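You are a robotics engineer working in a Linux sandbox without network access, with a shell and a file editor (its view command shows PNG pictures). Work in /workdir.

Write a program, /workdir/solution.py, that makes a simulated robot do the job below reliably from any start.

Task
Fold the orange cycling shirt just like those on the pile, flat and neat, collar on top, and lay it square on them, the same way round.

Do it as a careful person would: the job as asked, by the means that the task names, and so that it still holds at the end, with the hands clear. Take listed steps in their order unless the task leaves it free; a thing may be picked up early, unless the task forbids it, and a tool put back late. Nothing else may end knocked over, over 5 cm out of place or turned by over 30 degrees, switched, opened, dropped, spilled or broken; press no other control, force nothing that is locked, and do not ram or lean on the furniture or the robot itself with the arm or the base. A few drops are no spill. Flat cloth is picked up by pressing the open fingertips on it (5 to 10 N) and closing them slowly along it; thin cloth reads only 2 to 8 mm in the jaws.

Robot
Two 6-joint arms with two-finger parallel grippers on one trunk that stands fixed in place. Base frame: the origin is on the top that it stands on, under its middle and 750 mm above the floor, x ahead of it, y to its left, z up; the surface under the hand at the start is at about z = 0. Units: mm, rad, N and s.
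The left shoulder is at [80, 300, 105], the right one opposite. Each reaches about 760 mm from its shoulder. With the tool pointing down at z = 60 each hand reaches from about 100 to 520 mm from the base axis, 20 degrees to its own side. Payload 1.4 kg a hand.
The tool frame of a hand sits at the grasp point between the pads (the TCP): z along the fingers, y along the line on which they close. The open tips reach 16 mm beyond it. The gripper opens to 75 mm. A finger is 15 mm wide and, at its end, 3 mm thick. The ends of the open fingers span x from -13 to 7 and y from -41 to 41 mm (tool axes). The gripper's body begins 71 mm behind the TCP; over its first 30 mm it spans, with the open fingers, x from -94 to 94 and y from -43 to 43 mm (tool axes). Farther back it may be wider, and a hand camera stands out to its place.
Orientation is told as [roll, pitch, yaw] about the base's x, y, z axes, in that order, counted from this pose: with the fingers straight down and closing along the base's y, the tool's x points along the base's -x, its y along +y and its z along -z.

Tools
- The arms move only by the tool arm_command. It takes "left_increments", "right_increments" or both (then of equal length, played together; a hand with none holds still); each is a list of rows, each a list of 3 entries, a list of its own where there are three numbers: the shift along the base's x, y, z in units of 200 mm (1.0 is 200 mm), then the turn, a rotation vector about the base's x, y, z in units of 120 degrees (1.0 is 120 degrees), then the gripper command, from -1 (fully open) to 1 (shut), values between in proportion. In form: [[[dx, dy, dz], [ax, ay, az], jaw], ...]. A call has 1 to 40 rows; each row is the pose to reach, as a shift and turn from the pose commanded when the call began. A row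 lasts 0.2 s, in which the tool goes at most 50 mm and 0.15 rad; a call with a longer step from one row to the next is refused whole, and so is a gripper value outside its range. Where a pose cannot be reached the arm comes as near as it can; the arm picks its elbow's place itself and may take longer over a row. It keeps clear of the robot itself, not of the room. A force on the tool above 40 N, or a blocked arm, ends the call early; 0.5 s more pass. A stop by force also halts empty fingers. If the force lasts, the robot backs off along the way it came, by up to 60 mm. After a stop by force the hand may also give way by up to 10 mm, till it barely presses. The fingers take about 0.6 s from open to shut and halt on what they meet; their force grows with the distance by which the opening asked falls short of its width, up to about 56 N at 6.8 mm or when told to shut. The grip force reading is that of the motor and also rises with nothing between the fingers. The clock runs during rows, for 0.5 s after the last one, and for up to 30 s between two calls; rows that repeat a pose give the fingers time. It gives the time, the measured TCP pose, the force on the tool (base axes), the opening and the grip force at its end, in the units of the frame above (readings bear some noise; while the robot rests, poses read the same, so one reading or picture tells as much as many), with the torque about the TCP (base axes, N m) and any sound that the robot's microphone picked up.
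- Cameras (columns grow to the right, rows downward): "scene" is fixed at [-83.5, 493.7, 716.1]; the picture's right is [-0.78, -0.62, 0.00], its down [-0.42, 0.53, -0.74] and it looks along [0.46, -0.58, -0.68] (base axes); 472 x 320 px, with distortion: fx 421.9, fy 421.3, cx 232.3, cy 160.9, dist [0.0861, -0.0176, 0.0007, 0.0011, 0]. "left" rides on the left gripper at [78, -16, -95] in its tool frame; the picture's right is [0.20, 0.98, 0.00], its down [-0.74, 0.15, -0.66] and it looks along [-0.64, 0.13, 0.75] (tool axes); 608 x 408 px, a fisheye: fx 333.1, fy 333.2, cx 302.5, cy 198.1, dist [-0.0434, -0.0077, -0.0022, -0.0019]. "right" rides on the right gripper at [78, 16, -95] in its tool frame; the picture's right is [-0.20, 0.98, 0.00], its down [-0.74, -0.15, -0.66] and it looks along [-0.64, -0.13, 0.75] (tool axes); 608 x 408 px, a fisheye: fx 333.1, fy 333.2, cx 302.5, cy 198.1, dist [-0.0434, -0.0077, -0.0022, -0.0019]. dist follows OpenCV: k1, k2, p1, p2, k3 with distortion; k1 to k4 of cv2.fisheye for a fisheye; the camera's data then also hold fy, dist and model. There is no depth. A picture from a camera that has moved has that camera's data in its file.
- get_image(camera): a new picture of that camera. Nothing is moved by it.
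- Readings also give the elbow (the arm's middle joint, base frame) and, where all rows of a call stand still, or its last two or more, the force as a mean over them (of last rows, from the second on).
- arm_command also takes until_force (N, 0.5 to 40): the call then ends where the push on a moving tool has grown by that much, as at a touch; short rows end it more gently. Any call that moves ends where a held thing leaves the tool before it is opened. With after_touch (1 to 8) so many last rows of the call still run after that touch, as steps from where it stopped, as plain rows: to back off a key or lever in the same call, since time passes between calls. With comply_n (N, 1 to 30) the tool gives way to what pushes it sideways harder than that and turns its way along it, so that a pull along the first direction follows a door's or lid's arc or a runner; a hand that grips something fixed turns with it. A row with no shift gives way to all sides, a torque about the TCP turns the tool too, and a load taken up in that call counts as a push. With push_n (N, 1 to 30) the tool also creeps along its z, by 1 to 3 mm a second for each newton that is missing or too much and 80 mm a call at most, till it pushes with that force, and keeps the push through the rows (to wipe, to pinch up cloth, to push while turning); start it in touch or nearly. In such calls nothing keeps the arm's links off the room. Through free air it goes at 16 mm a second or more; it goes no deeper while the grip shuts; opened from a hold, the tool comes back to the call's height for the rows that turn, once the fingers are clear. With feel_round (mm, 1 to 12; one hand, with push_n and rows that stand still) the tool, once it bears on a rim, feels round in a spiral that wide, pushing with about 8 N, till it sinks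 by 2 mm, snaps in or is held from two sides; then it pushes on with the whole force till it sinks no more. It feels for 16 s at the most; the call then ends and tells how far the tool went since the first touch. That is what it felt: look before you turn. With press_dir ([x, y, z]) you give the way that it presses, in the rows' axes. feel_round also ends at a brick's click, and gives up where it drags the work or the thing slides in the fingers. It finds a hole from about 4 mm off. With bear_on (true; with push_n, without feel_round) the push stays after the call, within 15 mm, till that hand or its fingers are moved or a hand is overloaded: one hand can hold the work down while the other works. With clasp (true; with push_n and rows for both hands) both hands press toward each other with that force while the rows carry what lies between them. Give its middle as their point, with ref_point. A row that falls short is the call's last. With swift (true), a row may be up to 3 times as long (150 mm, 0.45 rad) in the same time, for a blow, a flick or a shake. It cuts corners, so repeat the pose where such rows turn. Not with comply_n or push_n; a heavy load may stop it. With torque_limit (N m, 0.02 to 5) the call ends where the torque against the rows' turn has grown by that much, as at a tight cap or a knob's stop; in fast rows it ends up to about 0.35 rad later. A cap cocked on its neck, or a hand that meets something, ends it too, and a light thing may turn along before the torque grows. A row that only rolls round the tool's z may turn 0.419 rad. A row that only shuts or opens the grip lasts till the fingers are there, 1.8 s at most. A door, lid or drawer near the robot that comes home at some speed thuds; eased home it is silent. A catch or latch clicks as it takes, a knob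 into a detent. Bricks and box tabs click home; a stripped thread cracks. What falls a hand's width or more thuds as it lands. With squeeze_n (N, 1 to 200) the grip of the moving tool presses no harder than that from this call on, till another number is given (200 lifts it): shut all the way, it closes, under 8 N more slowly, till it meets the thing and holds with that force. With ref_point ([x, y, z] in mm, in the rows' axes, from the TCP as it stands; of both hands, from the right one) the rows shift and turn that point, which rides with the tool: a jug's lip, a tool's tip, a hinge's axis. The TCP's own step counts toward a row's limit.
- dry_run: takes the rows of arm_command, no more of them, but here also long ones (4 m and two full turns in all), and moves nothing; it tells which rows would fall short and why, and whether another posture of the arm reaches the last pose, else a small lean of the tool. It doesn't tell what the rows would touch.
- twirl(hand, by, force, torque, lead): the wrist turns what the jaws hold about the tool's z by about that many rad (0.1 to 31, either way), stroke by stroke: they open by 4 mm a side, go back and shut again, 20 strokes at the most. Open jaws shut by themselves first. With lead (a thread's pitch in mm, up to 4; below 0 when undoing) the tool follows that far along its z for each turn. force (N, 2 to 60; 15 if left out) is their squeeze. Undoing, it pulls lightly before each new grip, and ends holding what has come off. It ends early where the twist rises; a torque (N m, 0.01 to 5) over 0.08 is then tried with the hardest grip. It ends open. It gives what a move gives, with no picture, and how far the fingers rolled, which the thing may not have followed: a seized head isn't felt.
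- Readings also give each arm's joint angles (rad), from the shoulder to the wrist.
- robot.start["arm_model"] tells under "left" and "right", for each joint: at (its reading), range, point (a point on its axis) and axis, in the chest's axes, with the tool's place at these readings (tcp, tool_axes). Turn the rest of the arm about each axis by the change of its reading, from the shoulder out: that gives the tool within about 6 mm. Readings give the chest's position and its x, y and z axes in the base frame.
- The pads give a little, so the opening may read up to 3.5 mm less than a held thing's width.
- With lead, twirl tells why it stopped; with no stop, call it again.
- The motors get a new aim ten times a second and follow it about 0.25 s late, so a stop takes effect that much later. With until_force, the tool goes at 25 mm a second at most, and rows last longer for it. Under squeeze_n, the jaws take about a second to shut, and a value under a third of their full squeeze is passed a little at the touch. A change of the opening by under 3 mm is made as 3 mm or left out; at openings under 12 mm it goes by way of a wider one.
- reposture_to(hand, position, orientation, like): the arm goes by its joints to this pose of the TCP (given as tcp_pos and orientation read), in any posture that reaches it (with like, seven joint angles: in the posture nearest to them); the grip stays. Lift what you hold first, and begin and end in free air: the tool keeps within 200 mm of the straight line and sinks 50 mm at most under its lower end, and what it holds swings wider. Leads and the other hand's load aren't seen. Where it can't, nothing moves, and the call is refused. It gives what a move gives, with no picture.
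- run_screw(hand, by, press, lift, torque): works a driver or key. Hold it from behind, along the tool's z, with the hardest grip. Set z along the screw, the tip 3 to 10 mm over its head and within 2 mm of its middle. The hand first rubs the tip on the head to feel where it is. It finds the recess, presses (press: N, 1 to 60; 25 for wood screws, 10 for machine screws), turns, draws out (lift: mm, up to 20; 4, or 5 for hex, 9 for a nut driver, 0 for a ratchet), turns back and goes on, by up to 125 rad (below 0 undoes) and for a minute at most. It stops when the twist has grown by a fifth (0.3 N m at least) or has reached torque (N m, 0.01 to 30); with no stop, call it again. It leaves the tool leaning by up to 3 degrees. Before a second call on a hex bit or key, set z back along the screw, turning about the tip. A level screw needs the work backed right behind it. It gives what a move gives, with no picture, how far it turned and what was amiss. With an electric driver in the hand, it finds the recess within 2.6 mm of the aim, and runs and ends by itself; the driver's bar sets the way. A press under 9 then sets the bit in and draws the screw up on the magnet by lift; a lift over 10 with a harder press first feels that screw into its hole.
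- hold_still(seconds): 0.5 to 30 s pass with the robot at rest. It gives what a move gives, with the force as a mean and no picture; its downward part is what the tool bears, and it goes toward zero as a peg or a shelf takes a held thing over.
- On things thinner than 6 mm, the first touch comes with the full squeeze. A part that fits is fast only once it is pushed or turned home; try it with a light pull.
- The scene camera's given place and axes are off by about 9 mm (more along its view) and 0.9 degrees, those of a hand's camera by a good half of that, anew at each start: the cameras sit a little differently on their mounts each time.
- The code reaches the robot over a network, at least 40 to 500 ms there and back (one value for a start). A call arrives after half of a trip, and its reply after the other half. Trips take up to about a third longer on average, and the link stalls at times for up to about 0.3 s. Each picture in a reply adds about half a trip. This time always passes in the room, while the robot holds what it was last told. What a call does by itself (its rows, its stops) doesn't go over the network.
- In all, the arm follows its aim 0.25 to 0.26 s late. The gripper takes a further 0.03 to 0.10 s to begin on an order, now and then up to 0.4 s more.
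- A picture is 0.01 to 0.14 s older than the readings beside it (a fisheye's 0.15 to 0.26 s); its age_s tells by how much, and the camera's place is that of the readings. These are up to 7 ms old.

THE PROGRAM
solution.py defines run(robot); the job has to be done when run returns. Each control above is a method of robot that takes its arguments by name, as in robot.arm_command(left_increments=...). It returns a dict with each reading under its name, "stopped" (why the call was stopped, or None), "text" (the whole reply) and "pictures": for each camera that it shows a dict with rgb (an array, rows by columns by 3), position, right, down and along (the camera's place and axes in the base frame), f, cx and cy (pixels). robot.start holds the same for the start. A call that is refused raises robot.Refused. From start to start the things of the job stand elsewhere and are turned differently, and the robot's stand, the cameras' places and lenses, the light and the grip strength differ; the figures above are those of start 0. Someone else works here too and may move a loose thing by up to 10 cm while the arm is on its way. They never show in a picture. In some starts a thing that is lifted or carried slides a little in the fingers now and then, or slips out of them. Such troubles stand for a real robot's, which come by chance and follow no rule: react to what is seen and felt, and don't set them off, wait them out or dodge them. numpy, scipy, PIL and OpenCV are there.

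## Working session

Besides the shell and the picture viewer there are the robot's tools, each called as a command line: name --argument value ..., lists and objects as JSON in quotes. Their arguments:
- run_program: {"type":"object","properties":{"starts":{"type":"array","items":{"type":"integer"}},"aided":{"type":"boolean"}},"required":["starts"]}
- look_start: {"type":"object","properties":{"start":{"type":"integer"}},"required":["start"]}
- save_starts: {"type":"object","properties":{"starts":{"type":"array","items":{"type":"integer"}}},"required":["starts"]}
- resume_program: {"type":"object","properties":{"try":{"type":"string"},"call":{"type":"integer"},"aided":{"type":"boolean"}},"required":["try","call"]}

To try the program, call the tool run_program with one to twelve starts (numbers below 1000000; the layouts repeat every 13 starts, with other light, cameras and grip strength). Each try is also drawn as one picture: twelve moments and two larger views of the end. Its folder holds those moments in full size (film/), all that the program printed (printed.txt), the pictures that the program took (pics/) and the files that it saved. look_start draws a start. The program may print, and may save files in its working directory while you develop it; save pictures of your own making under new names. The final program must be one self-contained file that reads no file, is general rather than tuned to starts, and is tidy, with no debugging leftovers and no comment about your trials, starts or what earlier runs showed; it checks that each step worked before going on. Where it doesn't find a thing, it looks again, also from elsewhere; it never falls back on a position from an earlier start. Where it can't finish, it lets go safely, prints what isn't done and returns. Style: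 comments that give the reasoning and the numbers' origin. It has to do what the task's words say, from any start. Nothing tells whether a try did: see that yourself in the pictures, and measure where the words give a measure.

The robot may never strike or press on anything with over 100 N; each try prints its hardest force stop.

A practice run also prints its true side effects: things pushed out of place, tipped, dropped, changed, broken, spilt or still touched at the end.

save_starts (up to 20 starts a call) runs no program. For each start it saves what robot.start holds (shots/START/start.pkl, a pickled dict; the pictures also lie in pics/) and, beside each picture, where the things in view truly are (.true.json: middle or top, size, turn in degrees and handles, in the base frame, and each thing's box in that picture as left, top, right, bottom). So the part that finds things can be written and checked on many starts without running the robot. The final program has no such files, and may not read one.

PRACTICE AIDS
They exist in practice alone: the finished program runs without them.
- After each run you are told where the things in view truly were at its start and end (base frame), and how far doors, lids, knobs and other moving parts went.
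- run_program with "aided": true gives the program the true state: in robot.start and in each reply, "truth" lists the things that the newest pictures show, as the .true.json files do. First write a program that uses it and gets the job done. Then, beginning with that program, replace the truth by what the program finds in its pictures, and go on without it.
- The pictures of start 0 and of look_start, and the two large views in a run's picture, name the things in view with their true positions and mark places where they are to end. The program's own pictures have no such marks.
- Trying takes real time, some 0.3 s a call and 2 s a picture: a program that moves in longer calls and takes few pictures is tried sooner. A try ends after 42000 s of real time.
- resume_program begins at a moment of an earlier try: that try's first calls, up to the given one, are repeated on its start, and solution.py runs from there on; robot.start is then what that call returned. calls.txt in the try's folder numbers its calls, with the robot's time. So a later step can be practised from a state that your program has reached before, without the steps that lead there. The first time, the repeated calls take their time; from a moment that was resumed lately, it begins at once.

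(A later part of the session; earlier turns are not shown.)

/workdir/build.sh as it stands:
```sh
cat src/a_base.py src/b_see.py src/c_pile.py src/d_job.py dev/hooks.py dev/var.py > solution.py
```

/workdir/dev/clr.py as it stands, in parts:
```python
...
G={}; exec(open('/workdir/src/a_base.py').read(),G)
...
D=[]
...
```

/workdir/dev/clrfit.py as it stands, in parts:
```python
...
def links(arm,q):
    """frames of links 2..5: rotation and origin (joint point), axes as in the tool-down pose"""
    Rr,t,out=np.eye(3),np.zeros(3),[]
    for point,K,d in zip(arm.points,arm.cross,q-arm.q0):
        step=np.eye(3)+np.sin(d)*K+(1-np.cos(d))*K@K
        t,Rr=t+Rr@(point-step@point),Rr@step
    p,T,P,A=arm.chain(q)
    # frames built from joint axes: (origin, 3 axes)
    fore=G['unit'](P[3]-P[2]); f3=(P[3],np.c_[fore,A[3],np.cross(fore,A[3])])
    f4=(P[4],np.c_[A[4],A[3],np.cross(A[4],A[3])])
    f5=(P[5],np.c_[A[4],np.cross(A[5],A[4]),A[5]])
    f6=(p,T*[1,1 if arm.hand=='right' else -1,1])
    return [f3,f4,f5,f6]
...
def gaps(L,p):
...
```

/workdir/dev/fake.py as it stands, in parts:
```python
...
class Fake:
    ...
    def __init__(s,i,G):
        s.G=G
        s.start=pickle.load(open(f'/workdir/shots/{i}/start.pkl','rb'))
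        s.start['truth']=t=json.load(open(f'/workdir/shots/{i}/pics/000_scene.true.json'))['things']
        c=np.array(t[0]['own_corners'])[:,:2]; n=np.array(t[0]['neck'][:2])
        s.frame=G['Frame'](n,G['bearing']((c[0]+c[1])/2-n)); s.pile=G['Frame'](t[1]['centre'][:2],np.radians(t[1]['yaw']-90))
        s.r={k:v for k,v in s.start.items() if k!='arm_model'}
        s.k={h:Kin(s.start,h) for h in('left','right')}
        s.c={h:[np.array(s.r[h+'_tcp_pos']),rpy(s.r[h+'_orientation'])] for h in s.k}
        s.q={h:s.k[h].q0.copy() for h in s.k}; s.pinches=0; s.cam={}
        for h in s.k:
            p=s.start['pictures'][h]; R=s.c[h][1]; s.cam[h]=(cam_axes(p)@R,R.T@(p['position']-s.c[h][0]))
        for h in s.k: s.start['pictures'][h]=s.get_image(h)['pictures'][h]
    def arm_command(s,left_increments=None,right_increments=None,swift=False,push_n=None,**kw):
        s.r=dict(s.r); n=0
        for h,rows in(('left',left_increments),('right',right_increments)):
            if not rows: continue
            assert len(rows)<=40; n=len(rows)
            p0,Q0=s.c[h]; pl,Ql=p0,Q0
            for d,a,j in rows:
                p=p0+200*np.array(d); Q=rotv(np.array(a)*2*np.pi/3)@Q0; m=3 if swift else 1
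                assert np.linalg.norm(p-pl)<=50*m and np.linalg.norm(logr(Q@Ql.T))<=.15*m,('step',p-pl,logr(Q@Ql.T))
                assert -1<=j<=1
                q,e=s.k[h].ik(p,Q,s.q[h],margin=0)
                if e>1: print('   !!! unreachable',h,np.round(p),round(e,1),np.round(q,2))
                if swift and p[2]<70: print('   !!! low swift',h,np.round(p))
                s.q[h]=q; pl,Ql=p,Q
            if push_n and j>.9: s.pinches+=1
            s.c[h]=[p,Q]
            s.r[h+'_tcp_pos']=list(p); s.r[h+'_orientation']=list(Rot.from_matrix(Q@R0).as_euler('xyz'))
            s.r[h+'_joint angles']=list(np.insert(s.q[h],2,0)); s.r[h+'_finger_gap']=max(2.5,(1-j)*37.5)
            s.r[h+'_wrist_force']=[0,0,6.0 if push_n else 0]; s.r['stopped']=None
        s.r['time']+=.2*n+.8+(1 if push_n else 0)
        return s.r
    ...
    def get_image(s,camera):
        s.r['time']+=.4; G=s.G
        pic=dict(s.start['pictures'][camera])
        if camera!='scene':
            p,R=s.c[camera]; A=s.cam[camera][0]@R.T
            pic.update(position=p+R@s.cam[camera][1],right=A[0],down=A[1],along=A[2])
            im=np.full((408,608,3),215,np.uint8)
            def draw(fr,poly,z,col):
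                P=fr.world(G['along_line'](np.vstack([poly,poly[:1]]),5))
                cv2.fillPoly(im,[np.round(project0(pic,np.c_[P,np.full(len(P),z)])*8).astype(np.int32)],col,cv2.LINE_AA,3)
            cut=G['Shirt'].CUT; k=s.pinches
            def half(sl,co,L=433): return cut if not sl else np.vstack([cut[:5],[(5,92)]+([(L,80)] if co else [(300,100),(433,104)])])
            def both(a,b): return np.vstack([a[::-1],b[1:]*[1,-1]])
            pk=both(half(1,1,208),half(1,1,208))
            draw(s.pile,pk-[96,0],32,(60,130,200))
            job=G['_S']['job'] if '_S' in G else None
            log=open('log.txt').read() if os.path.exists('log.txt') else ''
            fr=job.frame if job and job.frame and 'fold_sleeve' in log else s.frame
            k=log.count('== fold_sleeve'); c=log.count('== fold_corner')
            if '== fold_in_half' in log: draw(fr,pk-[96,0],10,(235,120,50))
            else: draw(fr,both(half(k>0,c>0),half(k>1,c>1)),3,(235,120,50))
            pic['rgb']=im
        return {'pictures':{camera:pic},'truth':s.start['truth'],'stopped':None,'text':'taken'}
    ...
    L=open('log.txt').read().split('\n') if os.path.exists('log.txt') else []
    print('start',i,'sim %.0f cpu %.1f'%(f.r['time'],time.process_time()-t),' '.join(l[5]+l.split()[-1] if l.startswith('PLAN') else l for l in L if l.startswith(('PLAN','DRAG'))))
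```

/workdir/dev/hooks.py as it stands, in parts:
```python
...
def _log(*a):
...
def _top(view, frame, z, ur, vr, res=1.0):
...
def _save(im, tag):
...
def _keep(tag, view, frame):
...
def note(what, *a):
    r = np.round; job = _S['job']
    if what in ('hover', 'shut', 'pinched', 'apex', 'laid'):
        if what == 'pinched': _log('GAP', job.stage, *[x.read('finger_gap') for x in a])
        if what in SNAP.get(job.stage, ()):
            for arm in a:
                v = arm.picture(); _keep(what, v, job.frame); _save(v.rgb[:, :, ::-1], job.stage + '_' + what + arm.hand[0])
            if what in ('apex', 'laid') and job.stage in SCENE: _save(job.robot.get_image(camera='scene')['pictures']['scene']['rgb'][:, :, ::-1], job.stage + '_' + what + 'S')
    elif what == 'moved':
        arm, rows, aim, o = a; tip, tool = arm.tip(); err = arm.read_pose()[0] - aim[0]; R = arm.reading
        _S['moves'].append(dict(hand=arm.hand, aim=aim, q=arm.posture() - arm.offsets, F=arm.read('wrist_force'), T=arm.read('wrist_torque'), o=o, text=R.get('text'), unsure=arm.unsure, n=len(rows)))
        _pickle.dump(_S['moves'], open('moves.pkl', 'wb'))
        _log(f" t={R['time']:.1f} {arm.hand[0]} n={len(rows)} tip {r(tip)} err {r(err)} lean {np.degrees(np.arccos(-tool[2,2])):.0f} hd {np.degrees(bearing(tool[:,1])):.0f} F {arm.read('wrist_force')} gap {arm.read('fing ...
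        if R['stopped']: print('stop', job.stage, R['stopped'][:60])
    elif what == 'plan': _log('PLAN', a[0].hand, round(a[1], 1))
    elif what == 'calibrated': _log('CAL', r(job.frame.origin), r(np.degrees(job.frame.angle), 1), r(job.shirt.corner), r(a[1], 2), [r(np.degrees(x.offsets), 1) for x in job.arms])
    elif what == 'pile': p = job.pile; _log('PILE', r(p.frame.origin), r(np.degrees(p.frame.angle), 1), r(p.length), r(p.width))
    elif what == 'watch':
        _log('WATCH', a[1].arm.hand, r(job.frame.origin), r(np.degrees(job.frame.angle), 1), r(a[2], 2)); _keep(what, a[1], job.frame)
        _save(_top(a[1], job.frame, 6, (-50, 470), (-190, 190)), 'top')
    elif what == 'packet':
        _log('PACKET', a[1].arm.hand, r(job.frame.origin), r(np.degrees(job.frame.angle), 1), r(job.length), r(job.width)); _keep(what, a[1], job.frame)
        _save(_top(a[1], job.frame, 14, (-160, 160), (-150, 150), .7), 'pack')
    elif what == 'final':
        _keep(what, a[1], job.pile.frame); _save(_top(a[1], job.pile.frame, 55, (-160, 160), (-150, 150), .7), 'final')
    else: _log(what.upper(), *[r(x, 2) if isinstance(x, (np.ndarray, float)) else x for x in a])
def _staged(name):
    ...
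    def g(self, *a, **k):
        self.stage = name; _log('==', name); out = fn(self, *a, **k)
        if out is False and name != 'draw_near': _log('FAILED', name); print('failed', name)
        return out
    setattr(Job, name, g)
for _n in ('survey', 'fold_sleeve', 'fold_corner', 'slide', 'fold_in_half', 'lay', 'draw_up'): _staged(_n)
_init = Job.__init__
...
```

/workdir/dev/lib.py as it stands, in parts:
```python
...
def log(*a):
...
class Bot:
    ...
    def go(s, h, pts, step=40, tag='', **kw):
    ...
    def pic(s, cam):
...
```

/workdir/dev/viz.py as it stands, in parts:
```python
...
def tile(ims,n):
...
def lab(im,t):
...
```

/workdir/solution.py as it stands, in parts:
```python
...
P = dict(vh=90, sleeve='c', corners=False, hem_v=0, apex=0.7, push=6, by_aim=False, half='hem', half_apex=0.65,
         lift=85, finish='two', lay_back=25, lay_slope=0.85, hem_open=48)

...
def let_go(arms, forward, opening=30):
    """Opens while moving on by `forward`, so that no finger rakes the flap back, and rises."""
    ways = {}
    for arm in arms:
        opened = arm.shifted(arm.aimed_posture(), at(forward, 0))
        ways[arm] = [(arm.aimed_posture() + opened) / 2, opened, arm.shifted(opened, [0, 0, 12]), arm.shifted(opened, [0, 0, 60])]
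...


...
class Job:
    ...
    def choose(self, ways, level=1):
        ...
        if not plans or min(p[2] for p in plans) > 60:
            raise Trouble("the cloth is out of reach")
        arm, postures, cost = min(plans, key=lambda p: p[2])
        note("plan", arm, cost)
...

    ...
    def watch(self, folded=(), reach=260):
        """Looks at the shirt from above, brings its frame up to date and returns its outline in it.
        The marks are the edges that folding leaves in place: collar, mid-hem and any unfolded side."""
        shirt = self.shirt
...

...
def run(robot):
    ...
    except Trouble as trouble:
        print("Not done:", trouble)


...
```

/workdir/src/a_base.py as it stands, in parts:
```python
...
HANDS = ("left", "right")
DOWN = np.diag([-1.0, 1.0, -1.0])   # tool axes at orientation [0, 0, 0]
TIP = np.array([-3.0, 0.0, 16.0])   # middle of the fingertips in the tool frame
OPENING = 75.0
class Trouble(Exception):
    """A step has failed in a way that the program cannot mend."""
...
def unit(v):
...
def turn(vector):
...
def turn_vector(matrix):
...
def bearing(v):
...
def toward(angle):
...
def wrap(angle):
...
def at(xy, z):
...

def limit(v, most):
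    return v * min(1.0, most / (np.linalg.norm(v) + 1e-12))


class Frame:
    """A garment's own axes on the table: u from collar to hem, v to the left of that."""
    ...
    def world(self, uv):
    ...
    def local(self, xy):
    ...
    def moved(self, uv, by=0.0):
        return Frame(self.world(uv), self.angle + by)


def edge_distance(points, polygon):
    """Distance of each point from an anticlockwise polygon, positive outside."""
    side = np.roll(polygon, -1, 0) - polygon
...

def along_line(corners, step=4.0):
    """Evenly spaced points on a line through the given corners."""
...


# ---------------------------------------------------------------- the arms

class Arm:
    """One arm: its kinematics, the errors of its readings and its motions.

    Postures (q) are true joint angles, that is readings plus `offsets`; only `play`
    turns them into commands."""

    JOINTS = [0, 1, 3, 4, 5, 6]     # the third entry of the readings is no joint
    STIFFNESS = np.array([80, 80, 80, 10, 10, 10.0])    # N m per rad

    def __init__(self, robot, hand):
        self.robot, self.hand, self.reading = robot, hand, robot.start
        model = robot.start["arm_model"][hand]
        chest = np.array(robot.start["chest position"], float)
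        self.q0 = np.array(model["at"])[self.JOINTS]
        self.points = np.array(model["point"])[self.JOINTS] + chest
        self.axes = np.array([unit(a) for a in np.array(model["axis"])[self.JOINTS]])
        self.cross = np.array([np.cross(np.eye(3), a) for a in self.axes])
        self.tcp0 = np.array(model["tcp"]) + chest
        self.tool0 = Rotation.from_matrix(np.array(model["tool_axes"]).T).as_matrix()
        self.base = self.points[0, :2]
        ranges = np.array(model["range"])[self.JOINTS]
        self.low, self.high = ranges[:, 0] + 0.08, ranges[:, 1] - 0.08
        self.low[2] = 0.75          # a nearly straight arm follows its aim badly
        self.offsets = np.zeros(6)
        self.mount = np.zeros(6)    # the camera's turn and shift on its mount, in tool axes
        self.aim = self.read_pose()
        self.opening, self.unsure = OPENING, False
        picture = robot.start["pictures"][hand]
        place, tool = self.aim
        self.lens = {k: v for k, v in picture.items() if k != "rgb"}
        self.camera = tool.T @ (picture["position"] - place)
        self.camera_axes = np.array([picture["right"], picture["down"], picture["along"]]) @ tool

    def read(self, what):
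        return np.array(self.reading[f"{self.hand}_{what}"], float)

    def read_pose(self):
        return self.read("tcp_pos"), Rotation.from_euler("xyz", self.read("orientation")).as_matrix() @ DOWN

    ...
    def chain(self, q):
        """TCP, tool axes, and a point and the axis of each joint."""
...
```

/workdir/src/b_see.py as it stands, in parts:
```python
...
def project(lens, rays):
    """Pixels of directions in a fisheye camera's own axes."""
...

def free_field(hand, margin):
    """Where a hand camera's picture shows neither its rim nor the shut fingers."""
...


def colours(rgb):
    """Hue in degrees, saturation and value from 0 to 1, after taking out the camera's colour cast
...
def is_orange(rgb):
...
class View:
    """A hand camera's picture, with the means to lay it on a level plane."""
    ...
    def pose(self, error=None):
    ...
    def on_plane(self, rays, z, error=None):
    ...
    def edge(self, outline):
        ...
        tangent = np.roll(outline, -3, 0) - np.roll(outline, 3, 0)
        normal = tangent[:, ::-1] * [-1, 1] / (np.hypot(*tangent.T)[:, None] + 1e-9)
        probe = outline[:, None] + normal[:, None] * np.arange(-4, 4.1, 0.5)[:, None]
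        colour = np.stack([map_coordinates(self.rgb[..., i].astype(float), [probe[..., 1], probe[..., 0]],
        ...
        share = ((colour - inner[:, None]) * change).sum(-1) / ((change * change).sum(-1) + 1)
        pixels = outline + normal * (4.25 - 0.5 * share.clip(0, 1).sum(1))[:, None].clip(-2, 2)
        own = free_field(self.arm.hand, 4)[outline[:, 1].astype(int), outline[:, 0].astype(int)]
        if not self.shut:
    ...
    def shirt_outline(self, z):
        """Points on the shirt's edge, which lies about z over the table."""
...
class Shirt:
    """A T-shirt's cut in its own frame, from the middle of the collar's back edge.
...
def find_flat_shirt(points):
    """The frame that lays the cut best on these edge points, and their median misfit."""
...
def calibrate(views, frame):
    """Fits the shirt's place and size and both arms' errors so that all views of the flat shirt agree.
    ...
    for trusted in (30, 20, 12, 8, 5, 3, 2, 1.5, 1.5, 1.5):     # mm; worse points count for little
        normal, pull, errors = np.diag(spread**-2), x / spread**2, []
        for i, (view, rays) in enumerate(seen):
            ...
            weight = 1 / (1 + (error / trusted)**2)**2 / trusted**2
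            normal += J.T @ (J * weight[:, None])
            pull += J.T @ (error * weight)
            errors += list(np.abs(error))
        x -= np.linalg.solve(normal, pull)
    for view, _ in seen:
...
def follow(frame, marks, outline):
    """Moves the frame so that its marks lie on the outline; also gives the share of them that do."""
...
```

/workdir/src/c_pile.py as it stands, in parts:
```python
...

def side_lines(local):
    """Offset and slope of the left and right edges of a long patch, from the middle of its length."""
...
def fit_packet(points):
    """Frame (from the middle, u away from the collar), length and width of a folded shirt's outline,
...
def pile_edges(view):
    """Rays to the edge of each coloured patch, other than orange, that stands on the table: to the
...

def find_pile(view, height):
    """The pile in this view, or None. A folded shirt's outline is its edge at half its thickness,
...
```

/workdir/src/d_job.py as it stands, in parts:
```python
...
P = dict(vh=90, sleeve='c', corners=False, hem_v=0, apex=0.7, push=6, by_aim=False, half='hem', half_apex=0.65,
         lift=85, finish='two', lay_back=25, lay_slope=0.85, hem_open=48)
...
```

```bash
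cd /workdir && for s in 10 4 8 3; do echo "--- $s"; sed -n '/== fold_in_half/,/GAP/p' runs/007_start$s/log.txt | cut -c1-150 | grep -v swift; done; python3 dev/mont.py 007 4,10,8,3 fold_in_half_apexl,fold_in_half_apexr,fold_in_half_apexS 0.55 6
```

```text
--- 10
== fold_in_half
STRIP [-7.000e-02  8.562e+01] [ -0.21 -72.74] [  58.73 -168.63]
PLAN left 9.9
PLAN right 15.1
 t=91.9 l n=3 tip [524.  -1.  64.] err [ 2. -4.  7.] lean 22 hd -65 F [-5.4  5.  -0.6] gap 48.4 q [ 0.8  1.   0.7  1.3  1.9 -2. ] 
 t=91.9 r n=3 tip [ 630. -165.   62.] err [1. 1. 5.] lean 34 hd 120 F [5.6 2.1 1.1] gap 48.3 q [ 0.2  0.9  0.8  0.9  1.4 -0.3] 
 t=94.4 l n=4 tip [525.  -2.  11.] err [ 2. -5. 10.] lean 16 hd -63 F [-6.1  5.4  1. ] gap 48.4 q [ 0.7  1.1  0.7  1.3  1.8 -2. ] 
 t=94.4 r n=4 tip [ 630. -164.    8.] err [2. 2. 6.] lean 30 hd 120 F [4.2 0.1 1.3] gap 48.3 q [ 0.2  1.   0.7  0.9  1.4 -0.3] 
 t=108.2 l n=13 tip [524.  -6.   9.] err [ 31. -16.  47.] lean 15 hd -64 F [-1.   0.6  7.2] gap 7.0 q [ 0.7  1.1  0.7  1.2  1.8 -2. ] 
 t=108.2 r n=13 tip [ 626. -166.    2.] err [35. 10. 53.] lean 28 hd 120 F [ 1.1  1.2 10.4] gap 0.0 q [ 0.2  1.   0.7  0.9  1.4 -0.3] 
 t=110.4 l n=7 tip [522.  -1.  16.] err [  0.  -4. -10.] lean 17 hd -64 F [ 0.5  0.2 -1.6] gap 6.6 q [ 0.7  1.1  0.7  1.3  1.8 -2. ] 
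 t=110.4 r n=7 tip [ 626. -167.   14.] err [ -1.  -1. -11.] lean 30 hd 120 F [8.5 2.2 1. ] gap 0.0 q [ 0.2  1.   0.8  0.9  1.4 -0.3] 
GAP fold_in_half 6.6 0.0
--- 4
== fold_in_half
STRIP [-2.000e-02  6.545e+01] [ -0.22 -33.18] [  53.82 -124.72]
PLAN left 9.2
PLAN right 14.1
 t=97.6 l n=3 tip [525.  13.  63.] err [-0.  2.  6.] lean 21 hd -64 F [-1.9  1.6  0.8] gap 47.6 q [ 0.7  0.9  0.8  1.3  1.9 -2. ] 
 t=97.6 r n=3 tip [ 608. -114.   64.] err [2. 2. 8.] lean 32 hd 122 F [5.8 1.6 2.3] gap 48.4 q [ 0.3  0.9  0.7  1.   1.5 -0.2] 
 t=100.6 l n=4 tip [525.  11.   8.] err [-0. -1.  7.] lean 15 hd -63 F [-3.5  2.5  1.4] gap 47.6 q [ 0.7  1.   0.8  1.2  1.8 -2. ] 
 t=100.6 r n=4 tip [ 609. -114.   13.] err [ 2.  2. 10.] lean 28 hd 122 F [3.7 1.2 0.5] gap 48.4 q [ 0.3  1.   0.7  0.9  1.5 -0.2] 
 t=109.3 l n=9 tip [540.   4.   6.] err [13. -7.  5.] lean 17 hd -63 F [-2.2 -0.7  6.8] gap 5.9 q [ 0.7  1.   0.8  1.2  1.8 -2. ] push_n 
 t=109.3 r n=9 tip [ 618. -107.    2.] err [11.  9. -1.] lean 27 hd 122 F [-8.3 -3.9  7.3] gap 0.0 q [ 0.3  1.2  0.5  1.   1.5 -0.2] push_n 
 t=110.6 l n=2 tip [540.   6.   8.] err [ 14.  -4. -18.] lean 19 hd -63 F [ 4.5 -4.5  4.1] gap 5.9 q [ 0.7  1.   0.8  1.1  1.8 -2. ] 
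 t=110.6 r n=2 tip [ 620. -106.    3.] err [ 14.  10. -22.] lean 28 hd 122 F [5.2 1.2 5.9] gap 0.0 q [ 0.3  1.1  0.6  1.   1.5 -0.2] 
GAP fold_in_half 5.9 0.0
--- 8
== fold_in_half
STRIP [-2.000e-02  5.862e+01] [ -0.19 -55.44] [  52.36 -127.59]
PLAN left 5.3
PLAN right 8.0
 t=69.2 l n=2 tip [496.  88.  63.] err [1. 1. 6.] lean 13 hd 101 F [-2.   1.8 -0.6] gap 47.6 q [0.4 0.9 0.8 1.3 1.7 0.6] 
 t=69.2 r n=2 tip [523. -64.  59.] err [-1. -2.  1.] lean 20 hd 102 F [-0.5 -1.   0. ] gap 47.9 q [0.5 0.9 0.8 1.1 1.7 0.3] 
 t=71.0 l n=4 tip [495.  86.   8.] err [ 0. -1.  8.] lean 7 hd 101 F [-6.8  2.9  0.3] gap 47.6 q [0.4 1.  0.8 1.3 1.6 0.6] 
 t=71.0 r n=4 tip [524. -63.   6.] err [-0. -1.  6.] lean 16 hd 101 F [0.7 0.7 0.8] gap 47.9 q [0.5 1.  0.8 1.1 1.7 0.3] 
 t=88.7 l n=9 tip [501.  75.   6.] err [  5. -11.   7.] lean 8 hd 101 F [ 1.9 -1.7  7.2] gap 7.1 q [0.4 1.  0.8 1.2 1.6 0.6] push_n 
 t=88.7 r n=9 tip [532. -48.   5.] err [ 8. 13.  3.] lean 18 hd 102 F [-2.   0.3  7.1] gap 6.4 q [0.5 1.  0.8 1.1 1.6 0.3] push_n 
 t=90.2 l n=2 tip [500.  77.   8.] err [  6.  -9. -18.] lean 8 hd 101 F [ 2.5 -1.5  2.1] gap 4.7 q [0.4 1.  0.8 1.2 1.6 0.6] 
 t=90.2 r n=2 tip [533. -48.   6.] err [  8.  12. -20.] lean 19 hd 102 F [2.5 3.2 3.5] gap 6.4 q [0.5 1.  0.8 1.  1.6 0.3] 
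GAP fold_in_half 4.7 6.4
--- 3
== fold_in_half
STRIP [1.000e-02 5.391e+01] [ -0.17 -50.21] [  59.52 -114.66]
PLAN left 4.7
PLAN right 8.5
 t=86.6 l n=2 tip [507.  91.  60.] err [-1. -2.  3.] lean 15 hd 96 F [-5.9  3.6 -1.9] gap 48.0 q [0.4 0.9 0.8 1.3 1.7 0.5] 
 t=86.6 r n=2 tip [527. -54.  65.] err [ 4. -2.  8.] lean 22 hd 96 F [-6.  -3.2 -0.9] gap 48.0 q [0.5 0.9 0.7 1.2 1.7 0.4] 
 t=89.1 l n=4 tip [508.  92.   7.] err [-1. -2.  8.] lean 9 hd 96 F [-3.6  1.3  1.3] gap 48.0 q [0.4 1.  0.7 1.3 1.6 0.5] 
 t=89.1 r n=4 tip [525. -53.   6.] err [ 2. -1.  6.] lean 17 hd 96 F [-0.1  0.6  2.4] gap 48.0 q [0.5 1.  0.7 1.1 1.7 0.4] 
 t=102.3 l n=11 tip [508.  82.   5.] err [ 12. -17.  32.] lean 9 hd 96 F [-3.1  0.9  8.3] gap 7.5 q [0.4 1.  0.8 1.2 1.6 0.5] 
 t=102.3 r n=11 tip [520. -42.   2.] err [18. 20. 35.] lean 16 hd 97 F [3.3 2.7 9.8] gap 4.5 q [0.5 1.  0.8 1.1 1.6 0.4] 
 t=104.2 l n=5 tip [507.  86.  18.] err [-1. -6. -8.] lean 10 hd 96 F [-4.9  1.2 -1.2] gap 4.2 q [0.4 1.  0.7 1.3 1.6 0.5] 
 t=104.2 r n=5 tip [519. -49.  16.] err [-3.  3. -9.] lean 17 hd 96 F [ 0.7  1.7 -0.8] gap 4.2 q [0.5 1.  0.8 1.1 1.7 0.4] 
GAP fold_in_half 4.2 4.2
(452, 2016, 3)
```

View /workdir/dev/m.png

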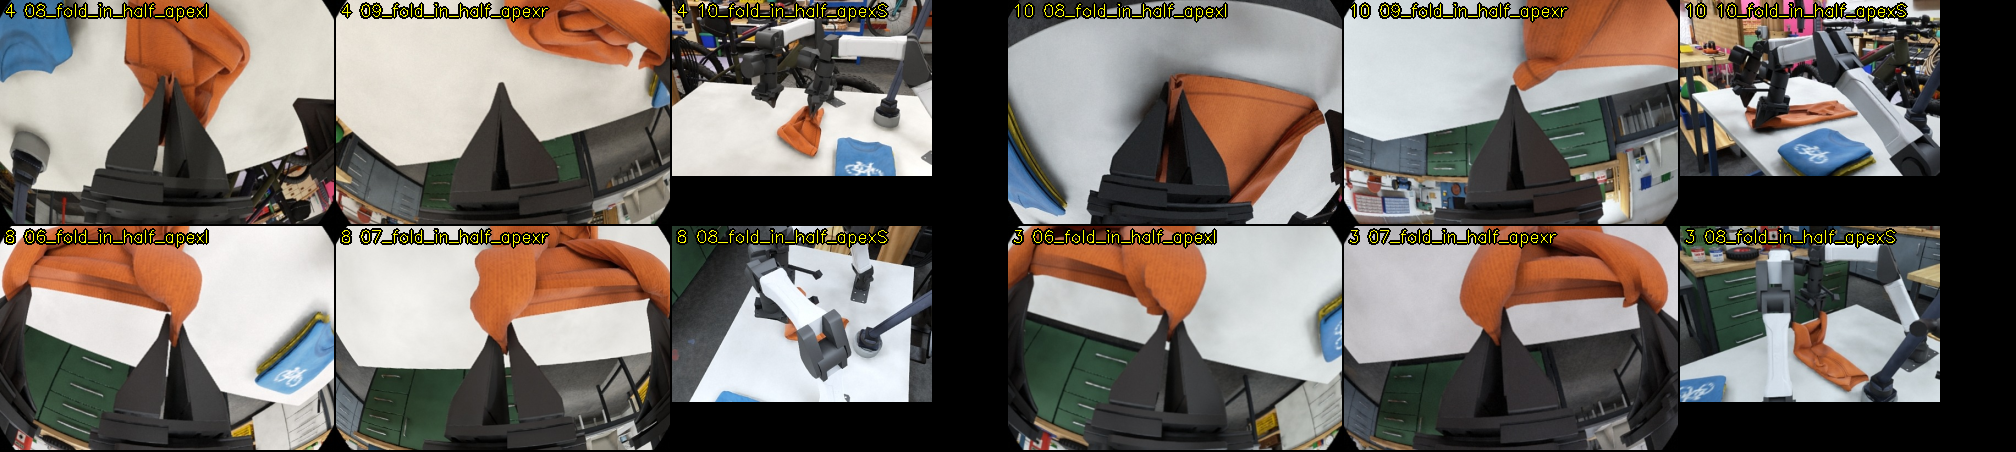

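```bash
cd /workdir && python3 - <<'E'
exec(open('/workdir/dev/viz.py').read())
fs=['007_start5/v03_top','007_start5/v05_top','007_start10/v05_top','007_start1/v03_top','007_start9/v03_top']
ims=[lab(cv2.imread(f'/workdir/runs/{f}.jpg')[:,30:-30],f) for f in fs]
cv2.imwrite('/workdir/dev/m.png',tile(ims,5))
E
grep -A12 "== fold_sleeve" runs/007_start1/log.txt | cut -c1-140 | head -14
```

```text
== fold_sleeve
PLAN left 6.2
 t=33.3 l n=7 tip [225. 245. 114.] err [ 0. -2.  2.] lean 10 hd 54 F [ 1.5 -1.5  2.1] gap 30.0 q [ 0.3 -0.1  1.9  1.5  1.5 -0.3] swift 
 t=34.5 l n=2 tip [226. 246.  61.] err [ 0. -1.  4.] lean 11 hd 56 F [-0.6  2.5  1.7] gap 30.0 q [ 0.4 -0.   2.1  1.3  1.6 -0.2] 
 t=36.2 l n=4 tip [227. 246.   5.] err [ 2. -1.  4.] lean 11 hd 56 F [ 0.3 -0.7  4.9] gap 30.0 q [ 0.4  0.1  2.2  1.   1.6 -0.2] 
 t=44.5 l n=9 tip [228. 245.   4.] err [-8.  5. 12.] lean 11 hd 56 F [0.1 0.7 8. ] gap 3.9 q [ 0.4  0.1  2.2  1.   1.6 -0.2] 
 t=46.0 l n=3 tip [226. 247.  24.] err [ 1. -0. -2.] lean 12 hd 56 F [-1.1  1.1 -1.6] gap 3.6 q [ 0.4  0.1  2.2  1.1  1.6 -0.2] 
GAP fold_sleeve 3.6
 t=49.6 l n=14 tip [212.  18.  18.] err [2. 1. 3.] lean 0 hd 116 F [ 0.1 -0.3  2.1] gap 3.6 q [1.  0.3 1.9 1.  1.6 1.4] 
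 t=51.7 l n=6 tip [217.   7.  69.] err [-1.  3. -5.] lean 1 hd 116 F [-1.8  1.7 -1.9] gap 30.2 q [1.  0.3 1.7 1.2 1.6 1.4] 
 t=53.5 l n=5 tip [295.  20. 414.] err [-1.  1. -2.] lean 49 hd 167 F [-0.6 -0.4 -0.4] gap 0.0 q [ 0.6 -0.   0.9  1.4  1.3  1.9] swift 
WATCH left [89. 48.] -4.0 0.75
== fold_sleeve
PLAN right 0.0
```

View /workdir/dev/m.png

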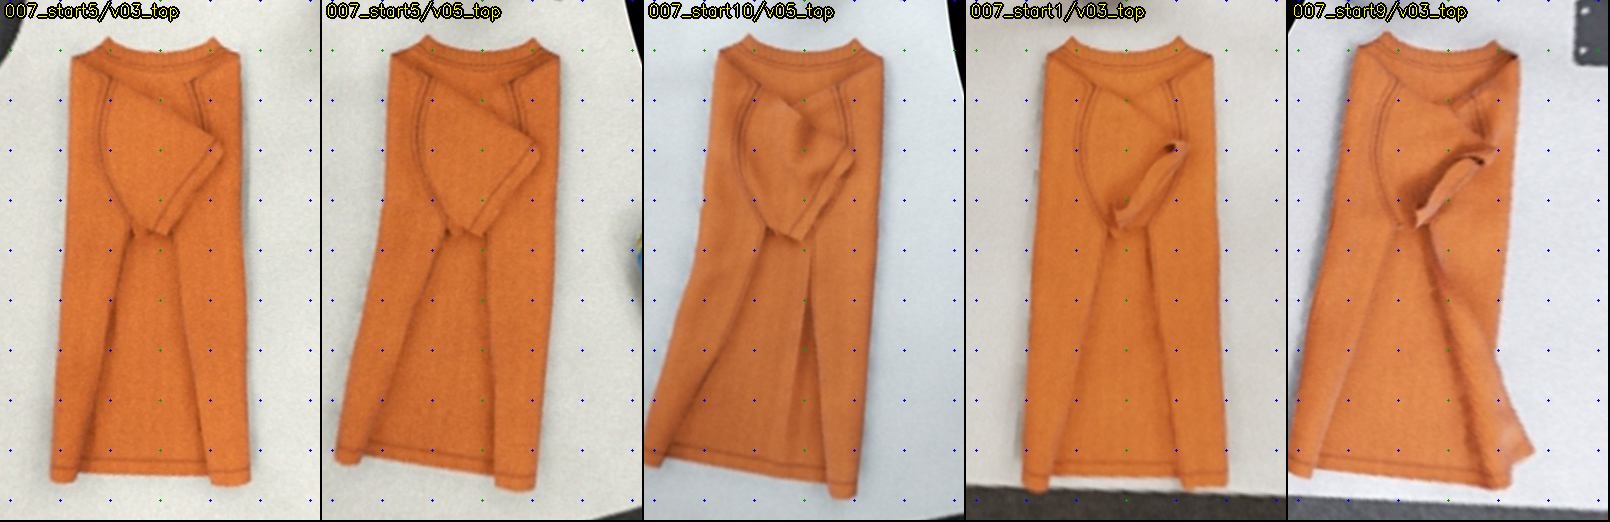

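```bash
cd /workdir && cat > dev/clrfit2.py <<'E'
exec(open('/workdir/dev/clrfit.py').read().split("if __name__")[0])
def ev(init):
    L=[i[0] for i in init]; p=np.array([i[1:] for i in init],float)
    m=gaps(L,p).reshape(len(S),-1).min(1)
    print('hit pct',np.percentile(m[hit],[1,5,25,50,75,95,99,100]).round(),'free',np.percentile(m[~hit],[0,1,5]).round())
ev([(0,5,0,-15,49),(0,-60,0,0,43),(0,-130,0,0,33),(1,32,0,0,37),(1,-30,0,0,33),(3,-50,0,-108,42),(3,-45,53,-103,12),(3,-45,-53,-103,12),(3,80,20,-103,17),(3,35,10,-105,15),(3,-15,0,-45,22)])
ev([(0,5,0,-15,49),(0,-60,0,0,43),(0,-130,0,0,33),(1,32,0,0,36),(1,-30,0,0,33),(3,-50,0,-108,42),(3,-45,53,-103,12),(3,-45,-53,-103,12),(3,85,22,-104,13),(3,42,12,-108,12),(3,-15,0,-45,22)])
ev([(0,0,0,0,55),(0,-80,0,0,42),(1,32,0,0,36),(1,-30,0,0,33),(3,-50,0,-108,42),(3,-45,53,-103,12),(3,-45,-53,-103,12),(3,85,22,-104,13),(3,42,12,-108,12),(3,-15,0,-45,22)])
E
python3 dev/clrfit2.py
```

```text
hit pct [-46. -37. -13.  -7.  -3.   3.   9.  18.] free [-47. -37. -24.]
hit pct [-43. -33. -11.  -6.  -2.   4.   9.  17.] free [-47. -36. -22.]
hit pct [-43. -33. -11.  -6.  -1.   5.  10.  17.] free [-47. -36. -22.]
```

```bash
cd /workdir && cat > dev/clrfit2.py <<'E'
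exec(open('/workdir/dev/clrfit.py').read().split("if __name__")[0])
def ev(init):
    L=[i[0] for i in init]; p=np.array([i[1:] for i in init],float)
    m=gaps(L,p).reshape(len(S),-1).min(1)
    print('hit pct',np.percentile(m[hit],[1,5,25,50,75,95,99,100]).round(),'free',np.percentile(m[~hit],[0,1,5]).round())
ev([(0,5,0,-15,48),(0,-60,0,0,42),(0,-130,0,0,32),(1,32,0,0,35),(1,-30,0,0,28),(3,-75,0,-108,17),(3,-45,50,-103,12),(3,-45,-50,-103,12),(3,87,24,-104,10),(3,44,12,-110,10),(3,-15,0,-55,18)])
ev([(0,5,0,-15,49),(0,-60,0,0,42),(1,32,0,0,35),(1,-30,0,0,30),(3,-78,0,-108,14),(3,-45,52,-103,11),(3,-45,-52,-103,11),(3,87,24,-104,11),(3,44,12,-110,10),(3,-15,0,-55,16)])
E
python3 dev/clrfit2.py; python3 - <<'E'
exec(open('/workdir/dev/clr.py').read())
a=D[0]['A']; p,T,P,A=a.chain(a.q0); fore=G['unit'](P[3]-P[2]); print(a.hand,np.cross(fore,A[3]).round(2),A.round(2), a.camera)
E
```

```text
hit pct [-17. -10.  -4.   0.   4.  10.  17.  24.] free [-20. -14.  -6.]
hit pct [-15. -10.  -4.  -1.   3.   9.  14.  21.] free [-21. -13.  -6.]
right [-0.07 -0.    1.  ] [[ 0.    0.    1.  ]
 [-0.01  1.    0.  ]
 [-0.01  1.    0.  ]
 [-0.01  1.    0.  ]
 [-1.   -0.01  0.03]
 [-0.03  0.01 -1.  ]] [ 77.77367938  16.06276172 -94.62479845]
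```

```bash
cd /workdir && sed -i 's/    p,T,P,A=arm.chain(q)/    p,T,P,A=arm.chain(q); A=A*np.array([1,1,1,1,-arm.axes[0,2],-arm.axes[0,2]])[:,None]/' dev/clrfit.py && python3 dev/clrfit.py
```

```text
0 [ 10.   2. -21.  44.] 95
0 [-52.   8. -15.  29.] 9
0 [-128.   -5.    6.   27.] 1
1 [-13.   1. -11.  27.] 24
1 [31.  1. -4. 32.] 555
1 [-21.   2.  45.  42.] 96
2 [-8. -2. 36. 31.] 35
2 [ 3.  1. 22. 32.] 77
3 [ -84.    5. -108.    5.] 13
3 [ -41.   60. -101.    4.] 12
3 [ -61.  -26. -109.    5.] 11
3 [  88.   26. -115.    7.] 118
3 [  38.   23. -111.    4.] 10
3 [-2. -3. -4. 13.] 0
3 [-14.  14. -47.   9.] 0
3 [-31.  -9. -76.  18.] 4
hit pct [-9. -6. -2.  0.  3.  7. 11. 18.] free [-9. -4.  1.]
```

```bash
cd /workdir && cat > dev/clrfit2.py <<'E'
exec(open('/workdir/dev/clrfit.py').read().split("if __name__")[0])
def ev(init):
    L=[i[0] for i in init]; p=np.array([i[1:] for i in init],float)
    m=gaps(L,p).reshape(len(S),-1).min(1)
    print('hit pct',np.percentile(m[hit],[1,5,25,50,75,95,99,100]).round(),'free',np.percentile(m[~hit],[0,1,5]).round())
ev([(1,-25,0,50,46),(0,-70,0,0,32),(1,31,0,0,33),(1,-38,0,0,33),(3,-75,0,-108,14),(3,-42,52,-102,11),(3,-42,-52,-102,11),(3,88,24,-112,9),(3,42,15,-110,8),(3,-15,0,-50,15)])
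ev([(1,-25,0,50,47),(0,-70,0,0,35),(1,31,0,0,33),(1,-38,0,0,35),(3,-75,0,-108,16),(3,-42,52,-102,11),(3,-42,-52,-102,11),(3,85,20,-108,14),(3,42,15,-110,10),(3,-15,0,-50,15)])
E
python3 dev/clrfit2.py
```

```text
hit pct [-12.  -9.  -3.  -0.   4.   9.  12.  16.] free [-19. -11.  -3.]
hit pct [-16. -11.  -5.  -1.   2.   8.  11.  15.] free [-25. -16.  -9.]
```

```bash
cd /workdir && mkdir -p old && cp -r src old/src7 && cp dev/hooks.py old/hooks7.py && python3 - <<'E'
s=open('src/a_base.py').read()
head=s[:s.index('# ---------------------------------------------------------------- the arms')]
head=head.replace('''def limit(v, most):''','''def normal(v):
    return np.array([-v[1], v[0]])


def limit(v, most):''')
head=head.replace('''        return Frame(self.world(uv), self.angle + by)
''','''        return Frame(self.world(uv), self.angle + by)

    def between(self, other, share, turned):
        return Frame(self.origin + (other.origin - self.origin) * share, self.angle + turned)
''')
head=head.replace('''def along_line(''','''def box(length, width):
    return np.array([(-1, -1), (1, -1), (1, 1), (-1, 1)]) * [length / 2, width / 2]


def along_line(''')
body='''# ---------------------------------------------------------------- the arms

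def aim_at(xy, z, heading, lean=(0, 0)):
    """A goal for the fingertips: their place, the bearing along which they close and the way they point."""
    return at(xy, z), heading, unit(at(lean, -1))


class Arm:
    """One arm: its kinematics and the errors of its readings.

    Postures (q) are true joint angles, that is readings plus `offsets`; only `move`
    turns them into commands."""

    JOINTS = [0, 1, 3, 4, 5, 6]     # the third entry of the readings is no joint
    STIFFNESS = np.array([80, 80, 80, 10, 10, 10.0])    # N m per rad
    # Spheres that wrap the forearm, the three wrist motors and the hand, fitted to the places
    # where dry_run reports that one arm meets the other. The hand's are given in tool axes.
    HAND = np.array([(-75, 0, -108), (-42, 52, -102), (-42, -52, -102), (88, 24, -112), (42, 15, -110), (-15, 0, -50.0)])
    RADII = np.array([32, 46, 33, 33, 14, 11, 11, 9, 8, 15])

    def __init__(self, robot, hand):
        self.robot, self.hand, self.reading = robot, hand, robot.start
        self.side = 1 if hand == "left" else -1     # the arms are mirror images
        model = robot.start["arm_model"][hand]
        chest = np.array(robot.start["chest position"], float)
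        self.q0 = np.array(model["at"])[self.JOINTS]
        self.points = np.array(model["point"])[self.JOINTS] + chest
        self.axes = np.array([unit(a) for a in np.array(model["axis"])[self.JOINTS]])
        self.cross = np.array([np.cross(np.eye(3), a) for a in self.axes])
        self.tcp0 = np.array(model["tcp"]) + chest
        self.tool0 = Rotation.from_matrix(np.array(model["tool_axes"]).T).as_matrix()
        self.base = self.points[0, :2]
        ranges = np.array(model["range"])[self.JOINTS]
        self.low, self.high = ranges[:, 0] + 0.08, ranges[:, 1] - 0.08
        self.low[2] = 0.75          # a nearly straight arm follows its aim badly
        self.offsets = np.zeros(6)
        self.mount = np.zeros(6)    # the camera's turn and shift on its mount, in tool axes
        self.aim, self.opening = self.read_pose(), OPENING
        picture = robot.start["pictures"][hand]
        place, tool = self.aim
        self.lens = {k: v for k, v in picture.items() if k != "rgb"}
        self.camera = tool.T @ (picture["position"] - place)
        self.camera_axes = np.array([picture["right"], picture["down"], picture["along"]]) @ tool

    def read(self, what):
        return np.array(self.reading[f"{self.hand}_{what}"], float)

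    def read_pose(self):
        return self.read("tcp_pos"), Rotation.from_euler("xyz", self.read("orientation")).as_matrix() @ DOWN

    def posture(self):
        return self.read("joint angles")[self.JOINTS] + self.offsets

    def reach(self, xy):
        return np.linalg.norm(np.asarray(xy) - self.base, axis=-1)

    def chain(self, q):
        """TCP, tool axes, and a point and the axis of each joint."""
        R, t, points, axes = np.eye(3), np.zeros(3), [], []
        for point, axis, K, d in zip(self.points, self.axes, self.cross, q - self.q0):
            points.append(R @ point + t)
            axes.append(R @ axis)
            step = np.eye(3) + np.sin(d) * K + (1 - np.cos(d)) * K @ K
            t, R = t + R @ (point - step @ point), R @ step
        return R @ self.tcp0 + t, R @ self.tool0, np.array(points), np.array(axes)

    def tip(self, q=None):
        place, tool = self.chain(self.posture() if q is None else q)[:2]
        return place + tool @ TIP, tool

    def misfit(self, q, goal, level):
        """How badly a posture meets a goal, and the middles of the arm's spheres.

        The place counts most; the fingers point as asked where reach and room allow. `level`
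        keeps both tips equally high, as a pinch needs."""
        place, tool, points, axes = self.chain(q)
        elbow, wrist, outward = points[2], points[4], self.side * axes[4]
        spheres = np.vstack([points[3] + 70 * unit(elbow - points[3]), (2 * points[3] + wrist) / 3, wrist + 31 * outward,
                             wrist - 38 * outward, place + self.HAND * [1, -self.side, 1] @ tool.T])
        camera, rails = place + tool @ self.camera, [place + tool @ [-3, y, -84] for y in (-85, 85)]
        # Clearances from the arm's base and the mast at which dry_run finds the body free, plus
        # 8 mm; and the camera and the gripper's rail stay 35 mm over what the fingertips touch.
        floor = min(goal[0][2], 60) + 35
        crowding = [115 - self.reach(camera[:2]), 52 - np.hypot(*camera[:2]), floor + 5 - camera[2]]
        crowding += [max(36 - np.hypot(*r[:2]), 75 - self.reach(r[:2]), floor - r[2]) for r in rails]
        # The elbow stays over the table, clear of the room behind it.
        crowding += [0.5 * max(0, abs(elbow[1]) - 260) - 30 - elbow[0]]
        return np.r_[3 * (place + tool @ TIP - goal[0]), 40 * wrap(bearing(tool[:, 1]) - goal[1]), 20 * (tool[:, 2] - goal[2]),
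                     (150 if level else 0) * tool[2, 1], np.maximum(crowding, 0)], spheres

    def guess(self, goal):
        azimuth = bearing(goal[0][:2] - self.base)
        return np.r_[-self.side * azimuth, self.q0[1:5], -self.side * wrap(azimuth + np.pi / 2 - goal[1])]

    def shifted(self, q, by, level=False):
        """The posture with the fingertips moved by so much and the hand turned no more than it must."""
        tip, tool = self.tip(q)
        return solve({self: (tip + by, bearing(tool[:, 1]), tool[:, 2])}, {self: q}, level)[0][self]

    def pressed(self, q, newtons):
        """The aim that makes the soft joints press the fingertips straight down from posture q."""
        _, _, points, axes = self.chain(q)
        torques = np.cross(axes, self.tip(q)[0] - points)[:, 2] * -newtons / 1000
        return q + torques / self.STIFFNESS

    def aimed_posture(self):
        q = self.posture() - self.offsets
        for _ in range(6):
            place, tool, points, axes = self.chain(q)
            J = np.vstack([np.cross(axes, place - points).T, 200 * axes.T])
            error = np.r_[self.aim[0] - place, 200 * turn_vector(self.aim[1] @ tool.T)]
            q = q + np.linalg.solve(J.T @ J + 10 * np.eye(6), J.T @ error)
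        return q + self.offsets

    def row_count(self, a, b, step, swing):
        """How many rows lead from posture a to b, each of `step` mm and `swing` rad at most."""
        poses = [self.chain(a + (b - a) * f)[:2] for f in np.linspace(0, 1, 9)]
        return int(np.ceil(8 * max(max(np.linalg.norm(p[0] - o[0]) / step, np.linalg.norm(turn_vector(p[1] @ o[1].T)) / swing)
                                   for o, p in zip(poses, poses[1:]))))

    def travel(self, *postures, opening=None):
        """A quick move through free air. Such rows cut corners, so the last posture is repeated."""
        stopped = move({self: [*postures, postures[-1]]}, 125, opening, swift=True)
        if stopped:
            raise Trouble(f"the {self.hand} arm was stopped on its way ({stopped})")

    def aside(self, q):
        """The posture swung 20 degrees away from the other arm."""
        return q - [0.35, 0, 0, 0, 0, 0]

    def park(self):
        """Folded up and swung 35 degrees outward, out of the other arm's way and view."""
        q = np.array([-0.6, 0.0, 1.5, 1.3, np.pi / 2, 0.0])
        if np.abs(self.posture() - q).max() > 0.2:
            self.travel(q)

    def view_posture(self, points, side=0):
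        """The high posture whose camera sees the points best. The wrist is rolled far over, to
        either `side`, since only then the camera looks down past the fingers."""
        free = free_field(self.hand, 14)
        best, now = None, self.posture()
        swings = np.arange(-1.0, 1.6, 0.06)
        c, s = np.cos(swings)[:, None], -self.side * np.sin(swings)[:, None]
        x, y = (points - self.base).T
        swung = np.stack([c * x + s * y + self.base[0], c * y - s * x + self.base[1], 0 * c * x], -1)
        for shoulder, elbow in ((-0.15, 0.95), (0.0, 0.9), (0.25, 0.78), (0.1, 1.1), (0.5, 0.78)):
            for yaw, roll in ((0.55, 1.3), (0.35, 1.6), (0.3, 1.9), (0.1, 1.95), (-0.1, 1.95)):
                for way in (side,) if side else (1, -1):
                    q = np.array([0, shoulder, elbow, 1.43, np.pi / 2 - way * yaw, way * roll])
                    place, tool = self.chain(q)[:2]
                    eye = place + tool @ self.camera
                    seen = pick(free, project(self.lens, (swung - eye) @ tool @ self.camera_axes.T))
                    steep = (eye[2] / np.linalg.norm(swung - eye, axis=-1)).min(1)
                    score = 4 * seen.mean(1) + steep - 0.015 * abs(q[5] - now[5])
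                    for hand_part in (eye, place + tool @ [44, 0, -165.0]):
                        dx, dy = hand_part[:2] - self.base
                        ahead = self.base[0] + c[:, 0] * dx - s[:, 0] * dy
                        score -= ahead < 170        # keeps the hand well ahead of the mast
                    if not best or score.max() > best[0]:
                        best = score.max(), np.r_[swings[score.argmax()], q[1:]]
        return best[1]

    def picture(self):
        return View(self.robot.get_image(camera=self.hand)["pictures"][self.hand], self)

    def look(self, points, side=0):
        self.travel(self.view_posture(np.asarray(points, float), side), opening=0)
        return self.picture()


def solve(goals, near, level):
    """The postures, for one arm or both, that best meet their goals, and what is left of the misfit."""
    arms = list(goals)

    def misfit(x):
        errors, spheres = zip(*(arm.misfit(q, goals[arm], level) for arm, q in zip(arms, x.reshape(-1, 6))))
        if len(arms) == 2:
            # The spheres fit to 15 mm, and each arm may stray by nearly 10.
            gaps = np.linalg.norm(spheres[0][:, None] - spheres[1], axis=-1) - Arm.RADII[:, None] - Arm.RADII
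            errors += (np.maximum(32 - gaps, 0).ravel(),)
        return np.concatenate(errors)

    low, high, first = (np.concatenate(x) for x in zip(*((arm.low, arm.high, near[arm]) for arm in arms)))
    fit = least_squares(misfit, np.clip(first, low + 1e-3, high - 1e-3), bounds=(low, high), ftol=1e-4, xtol=1e-4, max_nfev=40)
    return dict(zip(arms, fit.x.reshape(-1, 6))), np.sqrt(2 * fit.cost)


def plan(ways, level=1):
    """Each arm's postures through its goals, the first `level` of them level, with the jaws
    whichever way round suits the whole way best. Also gives the worst misfit."""
    best = None
    for flips in itertools.product((0, np.pi), repeat=len(ways)):
        steps, worst = [], 0
        for i, step in enumerate(zip(*ways.values())):
            goals = {arm: (tip, heading + flip, pointing) for arm, flip, (tip, heading, pointing) in zip(ways, flips, step)}
            postures, cost = solve(goals, steps[-1] if steps else {arm: arm.guess(goals[arm]) for arm in ways}, i < level)
            steps.append(postures)
            worst = max(worst, cost * (1.5 if i < level else 1))
            if best and worst > best[1]:
                break
        else:
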